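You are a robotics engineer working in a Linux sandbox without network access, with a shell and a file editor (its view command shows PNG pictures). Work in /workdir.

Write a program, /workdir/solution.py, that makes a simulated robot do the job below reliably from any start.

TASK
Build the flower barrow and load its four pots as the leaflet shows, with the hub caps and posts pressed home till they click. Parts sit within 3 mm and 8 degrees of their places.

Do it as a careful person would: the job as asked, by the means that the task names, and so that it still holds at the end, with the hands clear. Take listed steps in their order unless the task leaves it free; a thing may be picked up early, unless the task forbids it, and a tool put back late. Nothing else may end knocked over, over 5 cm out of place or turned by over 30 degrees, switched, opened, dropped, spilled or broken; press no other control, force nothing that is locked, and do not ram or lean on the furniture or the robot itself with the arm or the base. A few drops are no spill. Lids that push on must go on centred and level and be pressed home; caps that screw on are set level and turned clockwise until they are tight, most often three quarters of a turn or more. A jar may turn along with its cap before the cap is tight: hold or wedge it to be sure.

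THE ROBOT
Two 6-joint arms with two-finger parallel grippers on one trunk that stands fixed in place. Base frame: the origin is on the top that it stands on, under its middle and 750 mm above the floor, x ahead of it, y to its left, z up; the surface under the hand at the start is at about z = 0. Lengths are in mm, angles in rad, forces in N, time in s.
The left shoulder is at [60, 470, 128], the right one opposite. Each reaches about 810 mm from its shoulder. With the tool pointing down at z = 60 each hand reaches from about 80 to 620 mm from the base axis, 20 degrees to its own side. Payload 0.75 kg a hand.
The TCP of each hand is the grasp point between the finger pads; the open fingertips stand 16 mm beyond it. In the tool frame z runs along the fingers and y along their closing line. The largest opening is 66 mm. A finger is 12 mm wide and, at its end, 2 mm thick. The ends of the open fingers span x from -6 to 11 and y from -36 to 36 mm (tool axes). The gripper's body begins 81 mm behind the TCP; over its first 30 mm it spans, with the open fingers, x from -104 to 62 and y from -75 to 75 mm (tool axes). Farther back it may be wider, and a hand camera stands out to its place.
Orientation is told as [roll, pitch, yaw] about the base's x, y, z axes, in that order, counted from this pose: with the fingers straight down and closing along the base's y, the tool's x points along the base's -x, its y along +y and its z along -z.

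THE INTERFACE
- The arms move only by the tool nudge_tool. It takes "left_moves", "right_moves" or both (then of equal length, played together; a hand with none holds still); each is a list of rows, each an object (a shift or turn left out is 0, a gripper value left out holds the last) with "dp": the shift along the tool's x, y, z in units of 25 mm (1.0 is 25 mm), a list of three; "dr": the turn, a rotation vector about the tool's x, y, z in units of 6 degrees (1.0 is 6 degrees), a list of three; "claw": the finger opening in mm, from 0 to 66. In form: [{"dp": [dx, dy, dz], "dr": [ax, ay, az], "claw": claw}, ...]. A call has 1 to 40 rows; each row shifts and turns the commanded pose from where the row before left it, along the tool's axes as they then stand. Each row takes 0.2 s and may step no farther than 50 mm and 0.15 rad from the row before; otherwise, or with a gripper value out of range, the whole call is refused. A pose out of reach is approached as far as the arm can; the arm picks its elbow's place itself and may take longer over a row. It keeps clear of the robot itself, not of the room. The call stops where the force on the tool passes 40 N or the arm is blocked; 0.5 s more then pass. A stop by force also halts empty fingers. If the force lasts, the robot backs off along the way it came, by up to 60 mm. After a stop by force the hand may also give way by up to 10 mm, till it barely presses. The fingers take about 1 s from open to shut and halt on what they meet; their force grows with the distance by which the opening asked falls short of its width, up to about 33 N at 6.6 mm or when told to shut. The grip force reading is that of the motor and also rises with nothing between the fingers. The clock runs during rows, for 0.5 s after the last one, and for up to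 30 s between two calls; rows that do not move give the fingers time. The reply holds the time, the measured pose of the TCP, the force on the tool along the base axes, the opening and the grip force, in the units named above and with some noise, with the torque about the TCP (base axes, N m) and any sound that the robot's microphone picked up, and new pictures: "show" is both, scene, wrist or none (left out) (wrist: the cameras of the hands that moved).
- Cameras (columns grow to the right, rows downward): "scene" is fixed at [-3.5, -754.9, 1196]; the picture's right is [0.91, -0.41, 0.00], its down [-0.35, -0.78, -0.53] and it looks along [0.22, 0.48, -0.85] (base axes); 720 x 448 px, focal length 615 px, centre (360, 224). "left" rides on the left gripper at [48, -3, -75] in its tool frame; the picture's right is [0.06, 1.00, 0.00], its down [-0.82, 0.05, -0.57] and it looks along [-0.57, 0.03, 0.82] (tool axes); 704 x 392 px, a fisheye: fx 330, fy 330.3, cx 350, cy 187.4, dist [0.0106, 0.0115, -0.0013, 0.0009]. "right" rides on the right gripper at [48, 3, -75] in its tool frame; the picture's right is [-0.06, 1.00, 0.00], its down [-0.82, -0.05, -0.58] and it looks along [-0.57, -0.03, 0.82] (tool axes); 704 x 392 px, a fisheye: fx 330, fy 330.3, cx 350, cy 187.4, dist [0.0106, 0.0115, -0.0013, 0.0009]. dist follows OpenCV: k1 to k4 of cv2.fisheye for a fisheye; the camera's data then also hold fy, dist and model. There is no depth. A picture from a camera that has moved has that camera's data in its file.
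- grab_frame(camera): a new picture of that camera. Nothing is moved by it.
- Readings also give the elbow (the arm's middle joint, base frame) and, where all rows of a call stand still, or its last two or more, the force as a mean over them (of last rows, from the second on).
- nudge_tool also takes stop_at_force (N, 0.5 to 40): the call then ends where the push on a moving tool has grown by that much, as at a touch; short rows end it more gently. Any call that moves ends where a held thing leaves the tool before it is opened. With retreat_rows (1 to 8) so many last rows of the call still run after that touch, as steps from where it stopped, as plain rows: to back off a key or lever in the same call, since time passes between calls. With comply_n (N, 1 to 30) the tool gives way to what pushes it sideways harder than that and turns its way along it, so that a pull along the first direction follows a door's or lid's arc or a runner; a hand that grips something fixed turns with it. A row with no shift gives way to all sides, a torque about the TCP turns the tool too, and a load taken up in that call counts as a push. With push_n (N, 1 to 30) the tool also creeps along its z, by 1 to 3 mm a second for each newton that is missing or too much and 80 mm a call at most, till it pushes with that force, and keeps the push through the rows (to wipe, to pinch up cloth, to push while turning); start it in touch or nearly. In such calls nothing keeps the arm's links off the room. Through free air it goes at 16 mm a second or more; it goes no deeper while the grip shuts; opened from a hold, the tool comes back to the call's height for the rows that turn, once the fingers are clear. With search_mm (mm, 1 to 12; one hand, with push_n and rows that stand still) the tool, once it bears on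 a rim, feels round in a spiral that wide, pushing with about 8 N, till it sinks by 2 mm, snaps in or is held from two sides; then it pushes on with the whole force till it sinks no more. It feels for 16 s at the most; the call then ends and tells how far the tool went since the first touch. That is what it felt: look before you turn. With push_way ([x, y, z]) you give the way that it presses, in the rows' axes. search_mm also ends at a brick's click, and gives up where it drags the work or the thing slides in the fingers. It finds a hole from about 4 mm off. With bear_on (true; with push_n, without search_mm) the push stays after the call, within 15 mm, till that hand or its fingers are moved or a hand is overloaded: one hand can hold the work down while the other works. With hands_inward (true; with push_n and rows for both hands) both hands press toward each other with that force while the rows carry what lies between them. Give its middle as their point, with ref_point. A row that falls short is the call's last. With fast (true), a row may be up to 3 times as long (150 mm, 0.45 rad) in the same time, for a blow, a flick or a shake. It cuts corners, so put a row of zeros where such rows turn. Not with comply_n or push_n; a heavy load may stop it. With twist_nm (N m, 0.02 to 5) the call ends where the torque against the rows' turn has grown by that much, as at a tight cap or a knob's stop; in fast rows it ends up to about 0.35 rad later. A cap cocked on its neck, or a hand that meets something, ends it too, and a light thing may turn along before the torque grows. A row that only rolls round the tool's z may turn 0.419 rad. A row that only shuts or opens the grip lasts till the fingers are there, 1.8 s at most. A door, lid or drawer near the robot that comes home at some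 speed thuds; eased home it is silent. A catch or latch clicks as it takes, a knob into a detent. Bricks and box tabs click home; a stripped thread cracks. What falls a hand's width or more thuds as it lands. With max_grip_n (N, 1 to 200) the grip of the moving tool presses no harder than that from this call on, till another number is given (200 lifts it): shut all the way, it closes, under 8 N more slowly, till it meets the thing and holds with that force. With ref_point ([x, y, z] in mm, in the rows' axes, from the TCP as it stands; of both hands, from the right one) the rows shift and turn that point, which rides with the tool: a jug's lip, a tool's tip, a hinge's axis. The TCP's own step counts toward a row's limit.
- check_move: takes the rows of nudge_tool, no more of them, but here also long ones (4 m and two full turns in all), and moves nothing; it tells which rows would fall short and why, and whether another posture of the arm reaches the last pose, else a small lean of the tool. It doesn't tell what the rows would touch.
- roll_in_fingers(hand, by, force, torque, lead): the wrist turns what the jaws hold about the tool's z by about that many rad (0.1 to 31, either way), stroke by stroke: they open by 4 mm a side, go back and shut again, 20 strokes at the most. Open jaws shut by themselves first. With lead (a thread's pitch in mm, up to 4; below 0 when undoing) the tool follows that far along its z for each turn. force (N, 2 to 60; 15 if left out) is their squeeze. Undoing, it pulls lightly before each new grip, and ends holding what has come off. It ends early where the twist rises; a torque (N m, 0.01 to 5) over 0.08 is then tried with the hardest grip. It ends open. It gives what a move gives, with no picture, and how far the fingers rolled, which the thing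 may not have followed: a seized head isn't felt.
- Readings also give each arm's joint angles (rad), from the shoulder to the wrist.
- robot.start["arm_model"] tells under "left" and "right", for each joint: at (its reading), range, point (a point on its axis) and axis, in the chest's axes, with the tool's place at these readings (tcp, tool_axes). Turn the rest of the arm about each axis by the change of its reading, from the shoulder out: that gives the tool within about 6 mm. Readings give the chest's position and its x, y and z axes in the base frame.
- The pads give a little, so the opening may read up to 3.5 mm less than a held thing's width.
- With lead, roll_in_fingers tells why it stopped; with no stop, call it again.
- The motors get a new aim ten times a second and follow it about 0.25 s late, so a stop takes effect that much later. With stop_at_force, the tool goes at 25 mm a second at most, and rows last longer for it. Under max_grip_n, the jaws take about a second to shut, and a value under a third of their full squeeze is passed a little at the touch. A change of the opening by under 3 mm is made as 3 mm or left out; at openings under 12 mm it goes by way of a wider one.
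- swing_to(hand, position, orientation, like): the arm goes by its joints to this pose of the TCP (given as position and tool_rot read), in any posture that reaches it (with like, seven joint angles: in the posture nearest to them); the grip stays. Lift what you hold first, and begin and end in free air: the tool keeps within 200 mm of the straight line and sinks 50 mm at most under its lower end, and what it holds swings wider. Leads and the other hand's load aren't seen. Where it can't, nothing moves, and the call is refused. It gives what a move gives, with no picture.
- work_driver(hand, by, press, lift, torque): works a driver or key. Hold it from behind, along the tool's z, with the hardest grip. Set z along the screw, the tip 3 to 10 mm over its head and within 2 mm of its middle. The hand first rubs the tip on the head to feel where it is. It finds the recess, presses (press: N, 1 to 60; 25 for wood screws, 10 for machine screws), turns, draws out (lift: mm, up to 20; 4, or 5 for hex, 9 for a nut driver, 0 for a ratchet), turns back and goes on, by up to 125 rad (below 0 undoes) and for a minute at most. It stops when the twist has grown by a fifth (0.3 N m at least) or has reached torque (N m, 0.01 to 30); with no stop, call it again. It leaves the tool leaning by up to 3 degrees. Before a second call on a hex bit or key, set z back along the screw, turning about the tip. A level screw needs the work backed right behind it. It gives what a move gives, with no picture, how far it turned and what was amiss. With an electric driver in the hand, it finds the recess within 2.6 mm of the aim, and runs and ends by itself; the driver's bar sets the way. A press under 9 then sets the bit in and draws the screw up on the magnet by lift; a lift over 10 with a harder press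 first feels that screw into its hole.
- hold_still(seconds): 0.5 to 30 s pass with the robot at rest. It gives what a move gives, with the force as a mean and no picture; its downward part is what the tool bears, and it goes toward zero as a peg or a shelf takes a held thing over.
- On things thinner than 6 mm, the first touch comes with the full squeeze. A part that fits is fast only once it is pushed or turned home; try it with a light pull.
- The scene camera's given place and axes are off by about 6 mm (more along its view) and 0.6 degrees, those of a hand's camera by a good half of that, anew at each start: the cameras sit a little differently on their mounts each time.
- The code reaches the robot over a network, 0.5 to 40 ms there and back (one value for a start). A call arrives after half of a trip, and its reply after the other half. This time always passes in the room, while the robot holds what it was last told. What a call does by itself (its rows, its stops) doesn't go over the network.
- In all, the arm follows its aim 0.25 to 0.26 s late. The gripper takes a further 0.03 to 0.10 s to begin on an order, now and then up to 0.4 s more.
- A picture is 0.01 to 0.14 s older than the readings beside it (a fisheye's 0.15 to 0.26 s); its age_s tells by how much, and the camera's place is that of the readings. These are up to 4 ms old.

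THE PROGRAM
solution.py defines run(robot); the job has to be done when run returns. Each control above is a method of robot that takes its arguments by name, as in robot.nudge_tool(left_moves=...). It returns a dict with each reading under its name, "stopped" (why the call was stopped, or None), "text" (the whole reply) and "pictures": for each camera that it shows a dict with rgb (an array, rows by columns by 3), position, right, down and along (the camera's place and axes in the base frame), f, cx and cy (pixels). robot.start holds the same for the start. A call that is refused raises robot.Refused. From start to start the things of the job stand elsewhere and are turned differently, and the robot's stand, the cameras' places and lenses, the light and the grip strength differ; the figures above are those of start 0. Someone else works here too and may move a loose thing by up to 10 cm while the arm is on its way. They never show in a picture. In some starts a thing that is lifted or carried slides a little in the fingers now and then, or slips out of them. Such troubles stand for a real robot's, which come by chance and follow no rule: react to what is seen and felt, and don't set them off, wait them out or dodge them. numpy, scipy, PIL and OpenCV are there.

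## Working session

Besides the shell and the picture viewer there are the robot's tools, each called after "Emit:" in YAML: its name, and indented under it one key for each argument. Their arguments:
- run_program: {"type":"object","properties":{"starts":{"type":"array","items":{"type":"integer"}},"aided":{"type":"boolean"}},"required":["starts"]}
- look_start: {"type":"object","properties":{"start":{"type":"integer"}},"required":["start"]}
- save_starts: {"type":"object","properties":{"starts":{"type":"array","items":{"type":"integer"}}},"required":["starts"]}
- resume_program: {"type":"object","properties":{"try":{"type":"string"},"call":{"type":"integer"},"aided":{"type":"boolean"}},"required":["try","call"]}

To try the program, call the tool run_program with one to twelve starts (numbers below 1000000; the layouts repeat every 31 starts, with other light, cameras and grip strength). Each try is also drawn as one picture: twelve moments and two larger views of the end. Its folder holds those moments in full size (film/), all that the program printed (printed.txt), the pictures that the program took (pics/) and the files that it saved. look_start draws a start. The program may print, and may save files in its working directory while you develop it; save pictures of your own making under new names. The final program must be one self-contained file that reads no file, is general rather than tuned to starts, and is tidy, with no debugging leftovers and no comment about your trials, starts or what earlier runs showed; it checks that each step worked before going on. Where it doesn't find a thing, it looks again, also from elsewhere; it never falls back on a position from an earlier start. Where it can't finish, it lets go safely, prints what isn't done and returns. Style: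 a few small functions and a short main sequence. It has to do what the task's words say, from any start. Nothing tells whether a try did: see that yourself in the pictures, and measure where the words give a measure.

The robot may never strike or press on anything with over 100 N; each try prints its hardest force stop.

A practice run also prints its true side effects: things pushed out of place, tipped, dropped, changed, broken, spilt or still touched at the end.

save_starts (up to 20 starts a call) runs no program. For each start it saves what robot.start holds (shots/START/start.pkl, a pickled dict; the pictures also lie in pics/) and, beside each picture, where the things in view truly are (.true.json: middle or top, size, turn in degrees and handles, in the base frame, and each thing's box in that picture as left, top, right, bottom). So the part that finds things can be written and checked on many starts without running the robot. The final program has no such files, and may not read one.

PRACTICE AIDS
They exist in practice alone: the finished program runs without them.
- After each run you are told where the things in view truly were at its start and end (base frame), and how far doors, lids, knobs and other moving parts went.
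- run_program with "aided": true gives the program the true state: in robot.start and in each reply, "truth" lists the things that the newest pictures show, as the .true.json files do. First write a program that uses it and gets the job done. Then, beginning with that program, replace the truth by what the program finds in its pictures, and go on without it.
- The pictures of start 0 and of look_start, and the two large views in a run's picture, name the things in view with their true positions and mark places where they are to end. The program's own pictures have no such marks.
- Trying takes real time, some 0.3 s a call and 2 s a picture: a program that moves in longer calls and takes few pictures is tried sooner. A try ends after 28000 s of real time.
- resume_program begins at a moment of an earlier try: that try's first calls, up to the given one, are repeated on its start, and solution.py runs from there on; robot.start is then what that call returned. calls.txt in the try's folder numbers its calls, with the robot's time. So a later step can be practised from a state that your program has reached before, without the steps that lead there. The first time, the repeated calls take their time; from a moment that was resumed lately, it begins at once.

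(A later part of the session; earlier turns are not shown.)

```bash
cd /workdir; ls; ls dev; cat dev/base.py
```

```text
crop.py
dev
lg.py
mm.py
mont.py
pics
runs
shots
solution.py
start0
tab.py
v
__pycache__
base.py
body.pkl
fing.pkl
kin.pkl
shapes.py
t1.py
t10.py
t2.py
t3.py
t4.py
t5.py
t6.py
t7.py
t8.py
t9.py
vis.py
import numpy as np, cv2, pickle, time
from scipy.spatial.transform import Rotation as Rot
R0=np.diag([-1.,1,-1])
rad=np.radians
def rot(r): return Rot.from_euler('xyz',r).as_matrix()@R0
def rv(v): return Rot.from_rotvec(v).as_matrix()
def logR(R): return Rot.from_matrix(R).as_rotvec()
def Rz(a): return rv([0,0,a])
def Ry(a): return rv([0,a,0])
def Rx(a): return rv([a,0,0])
def T(R=np.eye(3),p=(0,0,0)):
    M=np.eye(4);M[:3,:3]=R;M[:3,3]=p;return M
def toolR(yaw,tilt=0,side=0):
    "yaw: heading of the tool's -x (deg); tilt>0: fingers point toward the heading (camera low)"
    return Rz(rad(yaw))@Ry(-rad(tilt))@Rx(rad(side))@R0
LIM=np.array([[-3.054,3.054],[-1.815,1.221],[0.035,3.106],[-3.054,3.054],[-1.83,2.199],[-3.054,3.054]])
UP,OFF,FORE,HAND=305.94,0.1974,300.,200.
def fk(h,q):
    s=-1 if h=='left' else 1
    R=Rz(s*q[0])@Ry(q[1]); p=np.array([60,-s*470,128.])+R@np.array([60,0,300.])
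    R=R@Ry(q[2]); p=p+R@[0,0,FORE]
    R=R@Rz(s*q[3])@Ry(q[4])@Rz(s*q[5])
    return T(R,p+R[:,2]*HAND)
def ik(h,p,R):
    s=-1 if h=='left' else 1
    w=np.array(p)-R[:,2]*HAND-[60,-s*470,128.]
    a=np.arctan2(w[1],w[0]); r=np.hypot(w[0],w[1]); d=np.linalg.norm(w)
    if d>UP+FORE-1: return None
    q2=np.arctan2(r,w[2])-np.arccos((UP**2+d*d-FORE**2)/(2*UP*d))-OFF
    q3=np.pi-np.arccos((UP**2+FORE**2-d*d)/(2*UP*FORE))+OFF
    M=(Rz(a)@Ry(q2+q3)).T@R
    e=Rot.from_matrix(M).as_euler('ZYZ')
    return np.array([s*a,q2,q3,s*e[0],e[1],s*e[2]])
def reach(h,p,R):
    q=ik(h,p,R)
    return q is not None and (q>LIM[:,0]+.03).all() and (q<LIM[:,1]-.03).all()
LOG=[]
class Arm:
    def __init__(s,robot,h):
        s.r=robot;s.h=h;s.upd(robot.start)
    def upd(s,o):
        s.o=o;s.p=np.array(o[s.h+'_position']);s.R=rot(o[s.h+'_tool_rot']);s.q=np.delete(o[s.h+'_joint angles'],2)
    def rows(s,rows,**k):
        o=s.r.nudge_tool(**{s.h+'_moves':rows},**k);s.upd(o);return o
    def go(s,p,R=None,claw=None,step=25,pad=0,quiet=True,**k):
        p=np.array(p,float)
        if R is None: R=s.R
        v=logR(s.R.T@R)
        n=int(max(1,np.ceil(np.linalg.norm(p-s.p)/step),np.ceil(np.linalg.norm(v)/0.12)))
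        rows=[];Rc=s.R.copy();d=(p-s.p)/n
        for i in range(n):
            row={'dp':list(Rc.T@d/25),'dr':list(np.degrees(v/n)/6)}
            if claw is not None: row['claw']=claw
            rows.append(row);Rc=Rc@rv(v/n)
        o=s.rows(rows+[{}]*pad,**k)
        e=s.p-p
        if not quiet or o['stopped'] or np.linalg.norm(e)>15: print(s.h,'cmd',p.round(1),'err',e.round(1),np.degrees(logR(s.R@R.T)).round(2),o['stopped'],o[s.h+'_force'],o['t'])
        return o
    def snap(s,name=''):
        o=s.rows([{}],show='wrist')
        pic=o['pictures'][s.h]
        LOG.append(dict(name=name,h=s.h,pic=pic,q=s.q,p=s.p,R=s.R,w=o[s.h+'_grip_width'],truth=o.get('truth'),t=o['t']))
        return pic
def dump():
    pickle.dump(LOG,open('log.pkl','wb'))
def things(robot,name): return [t for t in robot.start['truth'] if name in t['name']]
class CArm(Arm):
    "tracks the commanded pose"
    def __init__(s,robot,h):
        super().__init__(robot,h); s.cp=s.p.copy(); s.cR=s.R.copy()
    def go(s,p,R=None,claw=None,step=25,pad=0,**k):
        p=np.array(p,float)
        if R is None: R=s.cR
        v=logR(s.cR.T@R)
        n=int(max(1,np.ceil(np.linalg.norm(p-s.cp)/step),np.ceil(np.linalg.norm(v)/0.12)))
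        rows=[];Rc=s.cR.copy();d=(p-s.cp)/n
        for i in range(n):
            row={'dp':list(Rc.T@d/25),'dr':list(np.degrees(v/n)/6)}
            if claw is not None: row['claw']=claw
            rows.append(row);Rc=Rc@rv(v/n)
        o=s.rows(rows+[{}]*pad,**k);s.cp=p;s.cR=R
        if o['stopped']: print('STOP',o['stopped'])
        return o
    def err(s): return '%s %s'%((s.p-s.cp).round(1),np.degrees(logR(s.R@s.cR.T)).round(1))
def watchdog(sec):
    import threading,os,sys,_thread
    def bark():
        print('WATCHDOG',flush=True); _thread.interrupt_main(); time.sleep(20); os._exit(3)
    t=threading.Timer(sec,bark); t.daemon=True; t.start(); return t
def jac(h,q):
    M=fk(h,q); J=np.zeros((6,6))
    for i in range(6):
        N=fk(h,q+1e-5*np.eye(6)[i]); J[:,i]=np.r_[N[:3,3]-M[:3,3],logR(N[:3,:3]@M[:3,:3].T)]/1e-5
    return J
```

```bash
cd /workdir; cat dev/vis.py; cat dev/shapes.py; cat dev/t6.py | head -80; cat dev/t7.py | head -70
```

```text
from base import *
def unit(v): return v/np.linalg.norm(v,axis=-1,keepdims=True)
def inv(M): return T(M[:3,:3].T,-M[:3,:3].T@M[:3,3])
def app(M,P): return np.asarray(P,float)@M[:3,:3].T+M[:3,3]
def twist(x): return T(rv(x[3:6]),x[:3])
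def untwist(M): return np.r_[M[:3,3],logR(M[:3,:3])]
def across(axis):
    u=unit(np.cross(axis,[1,0,0] if abs(axis[0])<.9 else [0,1,0])); return u,np.cross(axis,u)
ANY,GREEN,PINK,BLUE,DARK=1,2,3,4,5
class Shape:
    def __init__(s,step=3.):
        s.step=step; s.solids=[]; s.P=np.zeros((0,3)); s.t=np.zeros((0,3)); s.tubes=[]
    def add(s,P,t):
        s.P=np.vstack([s.P,P]); s.t=np.vstack([s.t,np.broadcast_to(t,P.shape)])
    def line(s,a,b,step=None):
        a,b=np.array(a,float),np.array(b,float); n=max(1,int(np.linalg.norm(b-a)/(step or s.step)+.37))
        s.add(a+np.outer((np.arange(n)+.5)/n,b-a),unit(b-a))
    def ring(s,c,axis,r):
        u,v=across(np.array(axis,float)); n=max(14,int(6.28*r/s.step)); a=np.arange(n)[:,None]*2*np.pi/n
        s.add(c+r*(u*np.cos(a)+v*np.sin(a)),v*np.cos(a)-u*np.sin(a))
    def solid(s,pts,colour):
        from scipy.spatial import ConvexHull
        E=np.unique(ConvexHull(pts).equations.round(4),axis=0)
        s.solids.append((E,colour))
    def prism(s,face,shift,colour=ANY,edges=True):
        face=np.array(face,float); far=face+shift
        s.solid(np.vstack([face,far]),colour)
        if edges:
            for i in range(len(face)):
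                s.line(face[i-1],face[i]); s.line(far[i-1],far[i]); s.line(face[i],far[i])
    def box(s,lo,hi,colour=ANY,edges=True):
        s.prism([lo,(hi[0],lo[1],lo[2]),(hi[0],hi[1],lo[2]),(lo[0],hi[1],lo[2])],(0,0,hi[2]-lo[2]),colour,edges)
    def tube(s,a,b,ra,rb=None,colour=ANY,rings=(1,1),sides=True):
        a,b=np.array(a,float),np.array(b,float); rb=ra if rb is None else rb; ax=unit(b-a); u,v=across(ax)
        n=32 if ra>12 else 12; k=np.arange(n)[:,None]*2*np.pi/n; c=u*np.cos(k)+v*np.sin(k)
        s.solid(np.vstack([a+ra*c,b+rb*c]),colour)
        if rings[0]: s.ring(a,ax,ra)
        if rings[1]: s.ring(b,ax,rb)
        if sides: s.tubes.append((a,b,ra,rb))
    def outline(s,eye):
        P,t=[s.P],[s.t]
        for a,b,ra,rb in s.tubes:
            L=np.linalg.norm(b-a); ax=(b-a)/L; h=(eye-a)@ax; w=eye-a-h*ax; d=np.linalg.norm(w)+1e-9; w=w/d
            c=np.clip((ra+(rb-ra)*h/L)/d,-1,1); n=max(2,int(L/s.step+.37)); f=((np.arange(n)+.5)/n)[:,None]
            for sg in (1,-1):
                o=c*w+sg*np.sqrt(1-c*c)*np.cross(ax,w); A,B=a+ra*o,b+rb*o
                P.append(A+f*(B-A)); t.append(np.tile(unit(B-A),(n,1)))
        return np.vstack(P),np.vstack(t)
    def cast(s,eye,D,grow=0.):
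        "distance along each ray to the first solid, and its colour"
        best=np.full(len(D),np.inf); col=np.zeros(len(D),int)
        for E,colour in s.solids:
            den=D@E[:,:3].T; den[np.abs(den)<1e-9]=1e-9
            t=(grow-E[:,3]-E[:,:3]@eye)/den
            a=np.where(den<0,t,0).max(1); b=np.where(den>0,t,np.inf).min(1)
            hit=(a<b)&(a<best); best[hit]=a[hit]; col[hit]=colour
        return best,col
def sig(x): return 1/(1+np.exp(-np.clip(x,-30,30)))
class View:
    def __init__(s,pic):
        s.rgb=pic['rgb'].astype(np.float32); s.h,s.w=s.rgb.shape[:2]
        R=np.column_stack([pic['right'],pic['down'],pic['along']])
        s.pose=T(Rot.from_matrix(R).as_matrix(),pic['position'])
        s.f=np.array([pic['f'],pic.get('fy',pic['f'])]); s.c=np.array([pic['cx'],pic['cy']]); s.k=pic.get('dist')
        sm=np.log(cv2.GaussianBlur(s.rgb,(0,0),.7)+6); a=sm[...,0]-sm[...,1]; b=sm[...,2]-sm[...,1]; s.a,s.b=a,b
        s.cls={GREEN:sig((-a-.12)/.05)*sig((.05-b)/.05),PINK:sig((a-.45)/.07)*sig((b+.12)/.06),BLUE:sig((b-a-.12)/.06)*sig((b-.05)/.04),DARK:sig((4.3-sm.max(2))/.1)}
        s.blockers=[]
    def bend(s,th): return th*(1+sum(k*th**(2*i+2) for i,k in enumerate(s.k)))
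    def project(s,P):
        r=np.hypot(P[...,0],P[...,1])+1e-9
        k=1/np.maximum(P[...,2],1) if s.k is None else s.bend(np.arctan2(r,P[...,2]))/r
        return P[...,:2]*k[...,None]*s.f+s.c
    def rays(s,uv):
        x=(np.asarray(uv,float)-s.c)/s.f
        if s.k is None: return unit(np.concatenate([x,np.ones_like(x[...,:1])],-1))
        r=np.linalg.norm(x,axis=-1,keepdims=True)+1e-9; th=r.copy()
        for _ in range(5): th=th*r/s.bend(th)
        return np.concatenate([x/r*np.sin(th),np.cos(th)],-1)
    def at(s,img,uv):
        return cv2.remap(img,uv[...,0].astype(np.float32),uv[...,1].astype(np.float32),cv2.INTER_LINEAR,borderMode=cv2.BORDER_REPLICATE)
def visible(view,shape,M,others=()):
    Mi=inv(M); eye=Mi[:3,3]; P,t=shape.outline(eye); C=app(M,P); uv=view.project(C)
    idx=np.flatnonzero((C[:,2]>15)&(uv[:,0]>3)&(uv[:,0]<view.w-4)&(uv[:,1]>3)&(uv[:,1]<view.h-4)&((view.k is None)|(np.linalg.norm(uv-view.c,axis=1)<335)))
    d=np.linalg.norm(C[idx],axis=1); ok=shape.cast(eye,unit(P[idx]-eye),-.25)[0]>d-.5
    for sh,N,grow in list(view.blockers)+list(others):
        Ni=inv(N); ok&=sh.cast(Ni[:3,3],unit(C[idx])@Ni[:3,:3].T,grow)[0]>d
    idx=idx[ok]; uv=uv[idx]
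    tan=view.project(app(M,P[idx]+.5*t[idx]))-uv
    good=np.linalg.norm(tan,axis=1)*np.linalg.norm(C[idx],axis=1)/view.f[0]>.12
    idx,uv,tan=idx[good],uv[good],unit(tan[good])
    return idx,P[idx],uv,tan
def match(view,shape,M,reach,others=()):
    idx,P,uv,tan=visible(view,shape,M,others)
    if len(P)<1: return idx,P,uv,uv,np.zeros(0)
    nor=tan[:,::-1]*[1,-1]; Mi=inv(M)
    side=[shape.cast(Mi[:3,3],view.rays(uv+k*nor)@Mi[:3,:3].T)[1] for k in (-2,2)]
    o=np.arange(-reach-3,reach+4.); line=uv[:,None]+o[None,:,None]*nor[:,None]
    prof=sum(view.at(view.rgb,line+k*tan[:,None]) for k in (-1.2,0,1.2))/3
    dI=prof[:,2:]-prof[:,:-2]; g=np.linalg.norm(dI,axis=2)
    gc=g[:,2:-2]; peak=(gc>=g[:,1:-3])&(gc>g[:,3:-1])
    lum=(prof[:,2:-4]+prof[:,4:-2]).mean(2)/2
    score=np.tanh(gc/(lum+25)/.3)*peak*(gc>5)
    for c in set(side[0])|set(side[1]):
        if c<=ANY: continue
        pr=view.at(view.cls[c],line); lo,hi=pr[:,:-6],pr[:,6:]
        for mine,other,pm,po in ((side[0],side[1],lo,hi),(side[1],side[0],hi,lo)):
            m=mine==c; score[m]*=pm[m]; m=m&(other==0); score[m]*=1-.85*po[m]
    near=score*np.exp(-.5*(o[3:-3]/(.6*reach+.5))**2)
    k=near.argmax(1); r=np.arange(len(k)); a,b,c=g[r,k+1],g[r,k+2],g[r,k+3]
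    off=o[k+3]+np.clip(.5*(a-c)/np.minimum(a-2*b+c,-1e-3),-.6,.6)
    return idx,P,uv+off[:,None]*nor,nor,np.where(score[r,k]>.08,score[r,k],0)
def fit(view,shape,M,reaches=(12,8,5,3,2),sigma=None,M0=None,others=()):
    M0=M if M0 is None else M0
    W=np.diag(1/np.array(sigma if sigma is not None else [100]*3+[1]*3))
    for reach in reaches:
        idx,P,uv,nor,w=match(view,shape,M,reach,others)
        if len(P)<5: return M,0,0
        res=lambda N:((view.project(app(N,P))-uv)*nor).sum(1)
        for it in range(4):
            r=res(M); eps=np.array([.05]*3+[5e-4]*3)
            J=np.column_stack([(res(M@twist(e*np.eye(6)[i]))-r)/e for i,e in enumerate(eps)])
            sc=max(.5,reach/(2+it*1.5)); ww=w/(1+(r/sc)**2)**(1.5)/(1.5*sc)**2
            H=J.T@(J*ww[:,None])+W@W
            M=M@twist(-np.linalg.solve(H,J.T@(ww*r)+W@W@untwist(inv(M0)@M)))
    r=res(M); good=(np.abs(r)<1)&(w>0)
    return M,good.mean(),good.sum()
def draw(view,items,sc=2,rot=True,found=False):
    im=cv2.resize(view.rgb[:,:,::-1].astype(np.uint8),None,fx=sc,fy=sc,interpolation=cv2.INTER_CUBIC)
    for sh,M in items:
        idx,P,uv,tan=visible(view,sh,M)
        for u in uv: cv2.circle(im,tuple(((u+.5)*sc-.5).round().astype(int)),1 if sc>1.5 else 0,(255,0,255) ,-1)
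        if found:
            _,_,uv,_,w=match(view,sh,M,3)
            for u in uv[w>0]: cv2.circle(im,tuple(((u+.5)*sc-.5).round().astype(int)),0,(0,255,255),-1)
    return im[::-1,::-1].copy() if rot else im
def sheet(ims,cols,f='v/a.png'):
    ims=list(ims);h=max(i.shape[0] for i in ims);w=max(i.shape[1] for i in ims)
    ims=[cv2.copyMakeBorder(i,0,h-i.shape[0],0,w-i.shape[1],0) for i in ims]
    while len(ims)%cols: ims.append(ims[0]*0)
    cv2.imwrite('/workdir/'+f,np.vstack([np.hstack(ims[i:i+cols]) for i in range(0,len(ims),cols)]))
def load(run): 
    import glob
    return {e['name']:e for e in pickle.load(open(glob.glob(f'/workdir/runs/{run}*/log.pkl')[0],'rb'))}
def fit_dims(make,dims,free,views,poses,iters=(3,2,2,2),fixpose=False,verbose=True,pw=None):
    dims=dict(dims); poses=list(poses)
    for reach in iters:
        sh=make(**dims); shs=[make(**{**dims,k:dims[k]+1e-2}) for k in free]
        nf=len(free); H=np.zeros((nf+6*len(views),)*2); b=np.zeros(len(H)); tot=[]
        for i,(v,M) in enumerate(zip(views,poses)):
            idx,P,uv,nor,w=match(v,sh,M,reach)
            res=lambda N,P=P:((v.project(app(N,P))-uv)*nor).sum(1)
            r=res(M); eye=inv(M)[:3,3]; n0=len(sh.outline(eye)[0])
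            J=np.zeros((len(r),len(H)))
            for j,s2 in enumerate(shs):
                P2=s2.outline(eye)[0]
                if len(P2)==n0: J[:,j]=(res(M,P2[idx])-r)/1e-2
            for j,e in enumerate([.05]*3+[5e-4]*3): J[:,nf+6*i+j]=(res(M@twist(e*np.eye(6)[j]))-r)/e
            ww=w/(1+(r/max(.6,reach/3))**2)**1.5; H+=J.T@(J*ww[:,None]); b+=J.T@(ww*r); tot.append(np.mean((abs(r)<1)&(w>0)))
        H+=np.diag([.3]*nf+([1e9]*6 if fixpose else (pw or [.01]*3+[10]*3))*len(views)); x=-np.linalg.solve(H,b)
        for j,k in enumerate(free): dims[k]+=x[j]
        poses=[M@twist(x[nf+6*i:nf+6*i+6]) for i,M in enumerate(poses)]
    if verbose: print({k:round(float(v),2) for k,v in dims.items()},np.round(tot,2))
    return dims,poses
def fit_any(build,par,free,iters=(4,3,2,2),pri=None,verbose=True):
    "build(par)->list of (view,shape,M)"
    par=dict(par);p0=dict(par)
    for reach in iters:
        items=build(par); ms=[match(v,s,M,reach) for v,s,M in items]
        def res(items2):
            out=[]
            for (v,s,M),(idx,P,uv,nor,w),(_,s0,M0) in zip(items2,ms,items):
                P2=s.outline(inv(M)[:3,3])[0]
                P2=P2[idx] if len(P2)==len(s0.outline(inv(M0)[:3,3])[0]) else P
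                out.append(((v.project(app(M,P2))-uv)*nor).sum(1))
            return np.concatenate(out)
        r=res(items); w=np.concatenate([m[4] for m in ms])
        J=np.column_stack([(res(build({**par,k:par[k]+1e-2}))-r)/1e-2 for k in free])
        ww=w/(1+(r/max(.6,reach/3))**2)**1.5
        pw=np.array([(pri or {}).get(k,0) for k in free])
        x=-np.linalg.solve(J.T@(J*ww[:,None])+np.diag(.05+pw),J.T@(ww*r)+pw*np.array([par[k]-p0[k] for k in free]))
        for k,d in zip(free,x): par[k]+=d
    if verbose: print({k:round(float(par[k]),2) for k in free},'good %.2f rms %.2f'%(np.mean((abs(r)<1)&(w>0)),np.sqrt((ww*r*r).sum()/ww.sum())))
    return par
def mount(h):
    s=1 if h=='right' else -1
    return T(Rz(s*rad(3.35))@np.array([[0,-np.cos(rad(35.06)),-np.sin(rad(35.06))],[1,0,0],[0,-np.sin(rad(35.06)),np.cos(rad(35.06))]]),(48,3*s,-75))
def fingers(w,roots=True):
    s=Shape(2)
    for k in (1,-1):
        def layer(x0,x1,y0,y1,z): return [(x,k*(w/2+y),z) for x in (x0,x1) for y in (y0,y1)]
        tip,mid=layer(-1.4,8.4,-.1,2,15.5),layer(-19.8,18.4,5,24,-35)
        s.solid(np.array(tip+mid),DARK)
        if roots: s.solid(np.array(mid+layer(-32,34,7,45,-70)),DARK)
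        s.line(tip[0],tip[2],.7); s.line(tip[0],mid[0]); s.line(tip[3],mid[3])
    return s
def handeye(v,h,w=65.9):
    M,q,n=fit(v,fingers(w,False),inv(mount(h)),(30,22,16,12,8,5,3,2,2),sigma=[6,6,6,.004,.004,.004]); return inv(M)
_HE={}
def eview(e,L=None):
    v=View(e['pic'])
    k=(e['h'],id(L))
    if k not in _HE:
        e0=[x for x in L.values() if x['h']==e['h'] and x['w']>65][0]; _HE[k]=handeye(View(e0['pic']),e['h'],e0['w'])
    v.he=_HE[k]; v.blockers=[(fingers(e['w']),inv(v.he),.8)]; v.tool=T(e['R'],e['p']); v.pose=v.tool@v.he
    return v
from vis import *
def merge(s,o,M):
    s.add(app(M,o.P),o.t@M[:3,:3].T)
    for E,c in o.solids:
        n=E[:,:3]@M[:3,:3].T; s.solids.append((np.c_[n,E[:,3]-n@M[:3,3]],c))
    s.tubes+=[(app(M,a),app(M,b),ra,rb) for a,b,ra,rb in o.tubes]
import t2,t7
BODY=t2.body(**{**t2.D0,**dict(th=11,rr=15.05,hr=2.8,hp=3.7,bw=9,ay=68,lx=95,ly=30,lr=6,hy=28,hz=48.5,hrr=3.7)})
DECK=Shape(5);DECK.box((-120,-40,43),(120,40,54),GREEN)
AWN=t7.awning(**{**t7.A0,**dict(rh=12,ez=12.2,hr=2.6,sx=10.3,sy=2.3,sp=32.55,sw=8.15,sz=21.9)})
BLK=t7.coarse()
from vis import *
L=load('005')
def merge(s,o,M):
    s.add(app(M,o.P),o.t@M[:3,:3].T)
    for E,c in o.solids:
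        n=E[:,:3]@M[:3,:3].T; s.solids.append((np.c_[n,E[:,3]-n@M[:3,3]],c))
    s.tubes+=[(app(M,a),app(M,b),ra,rb) for a,b,ra,rb in o.tubes]
def rail(d):
    s=Shape(3)
    s.box((-85,-3,0),(85,3,d['b1'])); s.box((-85,-d['bt'],d['b2']),(85,d['bt'],d['b3']))
    for i in range(14):
        x=(i-6.5)*d['pitch'];w=d['pw'];t=d['pt']
        s.prism([(x-w,-t,d['b1']),(x+w,-t,d['b1']),(x+w,-t,d['p1']),(x,-t,d['p2']),(x-w,-t,d['p1'])],(0,2*t,0))
    return s
def wheel(d):
    s=Shape(2.5); s.tube((0,-4,0),(0,4,0),d['wr'],colour=PINK)
    for k in(1,-1):
        for r in ('w1','w2','wh'): s.ring((0,4*k,0),(0,1,0),d[r])
    return s
def post(d):
    s=Shape(3); s.tube((0,0,0),(0,0,d['ph']),d['pr'],rings=(1,1)); s.tube((0,0,d['ph']),(0,0,d['ph2']),d['pr2'],rings=(0,0));return s
def sign(d):
    s=Shape(2.5); s.box((-d['sl'],-2,d['s0']),(d['sl'],2,d['s1']),GREEN);return s
def block(**d):
    s=Shape(4); s.box((-85,-100,0),(85,100,20))
    for y in (-75,-30): merge(s,rail(d),T(p=(0,y,20)))
    for x in (-40,46): merge(s,wheel(d),T(p=(x,78,d['wz'])))
    for x in (-55,0): merge(s,post(d),T(p=(x,25,20)))
    merge(s,sign(d),T(p=(52,25,20)))
    return s
D0=dict(b1=5,bt=3,b2=14,b3=18,pitch=12.42,pw=4.2,pt=2.5,p1=20.5,p2=24.6,wr=29,w1=26.3,w2=24.8,wh=3.5,wz=37,ph=106,pr=6,ph2=115,pr2=2.5,sl=35,s0=.5,s1=24)
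if __name__=='__main__':
  M0=T(Rz(rad(-109)),(327,307,0)); views=[];poses=[];sh=block(**D0)
  for n in ['blk%d'%i for i in (0,1,2,3,4,8)]:
    v=eview(L[n],L);best=None
    for dx in (-12,0,12):
      for dy in (-12,0,12):
        r=fit(v,sh,inv(v.pose)@T(p=(dx,dy,0))@M0,(14,10,6,4,3))
        if best is None or r[1]>best[1]: best=r
    M,q,k=best;print(n,q,k,(untwist(v.pose@M@inv(M0))*[1,1,1,57,57,57]).round(1))
    views.append(v);poses.append(M)
  d,poses=fit_dims(block,D0,list(D0),views,poses,(4,3,3,2,2,2))
  sheet([draw(v,[(block(**d),M)],3)[y:y+h,400:1700] for v,M,y,h in [(views[i],poses[i],y,h) for i,y,h in ((2,120,1000),(4,400,600))]],1)
from t6 import *
def coarse():
    s=Shape(4); s.box((-85,-100,0),(85,100,20))
    for x in (-40,46): s.tube((x,74,37),(x,82,37),29,colour=PINK)
    s.box((17,23,20),(87,27,44),GREEN)
    for y in (-75,-30): s.box((-85,y-3,20),(85,y+3,43),edges=False)
    return s
def multi(v,sh,M0,off,d=10,re=(14,10,6,4,3),sigma=None):
    best=None
    for dx in (-d,0,d):
      for dy in (-d,0,d):
        for dz in (-d*.7,d*.7):
          r=fit(v,sh,inv(v.pose)@T(p=np.add(off,(dx,dy,dz)))@M0,re,sigma=sigma)
          if best is None or r[1]>best[1]: best=r
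    print('%.2f'%best[1],best[2],(untwist(v.pose@best[0]@inv(M0))*[1,1,1,57,57,57]).round(1),(v.pose@best[0])[:3,3].round(1))
    return best[0]
def awning(L,rw,H,rh,ew,ez,hx,hr,sx,sy,sp,sw,sz,vt):
    s=Shape(3); s.box((-L,-rw,rh),(L,rw,H))
    for k in(1,-1):
        s.prism([(-L,k*rw,sz),(-L,k*ew,ez),(-L,k*ew,ez-3),(-L,k*rw,sz-3)],(2*L,0,0))
        s.box((-L,min(k*ew,k*(ew-vt)),0),(L,max(k*ew,k*(ew-vt)),ez-1),edges=False); s.line((-L,k*ew,0),(L,k*ew,0))
        s.ring((k*hx,0,H),(0,0,1),hr); s.line((-sx,k*sy,H),(sx,k*sy,H),1.5); s.line((k*sx,-sy,H),(k*sx,sy,H),1.5)
        for i in range(-3,4):
            for j in (1,-1): s.line((i*sp+j*sw,k*rw,sz),(i*sp+j*sw,k*ew,ez))
    return s
A0=dict(L=122,rw=12,H=23,rh=13,ew=29.5,ez=11,hx=108,hr=3,sx=11,sy=2.5,sp=32.5,sw=8.1,sz=22,vt=2)
def pot(r0,r1,h1,r2,r3,h2,ri):
    s=Shape(2); s.tube((0,0,0),(0,0,h1),r0,r1,rings=(1,0)); s.tube((0,0,h1),(0,0,h2),r2,r3); s.ring((0,0,h2),(0,0,1),ri)
    s.tube((0,0,h2),(0,0,50),15,12,rings=(0,0),sides=False); return s
P0=dict(r0=14,r1=19,h1=27,r2=21,r3=21.5,h2=35,ri=19.5)
def cap(r,h1,r2,h):
    s=Shape(1.5); s.tube((0,0,0),(0,0,h1),r,colour=BLUE); s.tube((0,0,h1),(0,0,h),r,r2,colour=BLUE,rings=(0,1)); return s
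C0=dict(r=9,h1=12,r2=5,h=16)
if __name__=='__main__':
  M0=T(Rz(rad(-109)),(327,307,0)); views=[eview(L['blk%d'%i],L) for i in (0,1,2,3,4,8)]
  poses=[multi(v,coarse(),M0,(-10,0,10)) for v in views]
  D0.update(w1=25.8,w2=24,wh=3.9,ph=105,s0=0,s1=24)
  d,poses=fit_dims(block,D0,list(D0),views,poses,(3,3,2,2,2))
  ims=[draw(views[2],[(block(**d),poses[2])],2)[380:720,280:1120]]
  M0=T(Rz(rad(-97)),(398,-277,0)); views=[eview(L['awn%d'%i],L) for i in (0,1,2,3,4,5)]
  poses=[multi(v,awning(**A0),M0,(0,0,0)) for v in views]
  d,poses=fit_dims(awning,A0,[k for k in A0 if k not in('L','H','vt')],views,poses,(5,4,3,3,2,2,2))
  ims+=[draw(views[4],[(awning(**d),poses[4])],2)[440:780,280:1120],draw(views[2],[(awning(**d),poses[2])],2)[400:740,560:1400]]
  M0=T(p=(242,-372,0)); views=[eview(L['pot%d'%i],L) for i in (0,1)]
  poses=[multi(v,pot(**P0),M0,(0,0,0),sigma=[20,20,20,.04,.04,.04]) for v in views]
  d,poses=fit_dims(pot,P0,[k for k in P0 if k not in('r3',)],views,poses,(5,4,3,3,2,2,2),pw=[.01]*3+[600]*3)
  ims+=[draw(views[1],[(pot(**d),poses[1])],2)[400:740,280:1120]]
  M0=T(p=(252,-178,0)); views=[eview(L['cap%d'%i],L) for i in (0,1)]
  poses=[multi(v,cap(**C0),M0,(0,0,0),sigma=[20,20,20,.04,.04,.04]) for v in views]
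  d,poses=fit_dims(cap,C0,['h1','r2'],views,poses,(3,3,2,2,2),pw=[.01]*3+[600]*3)
  sheet(ims,2)
```

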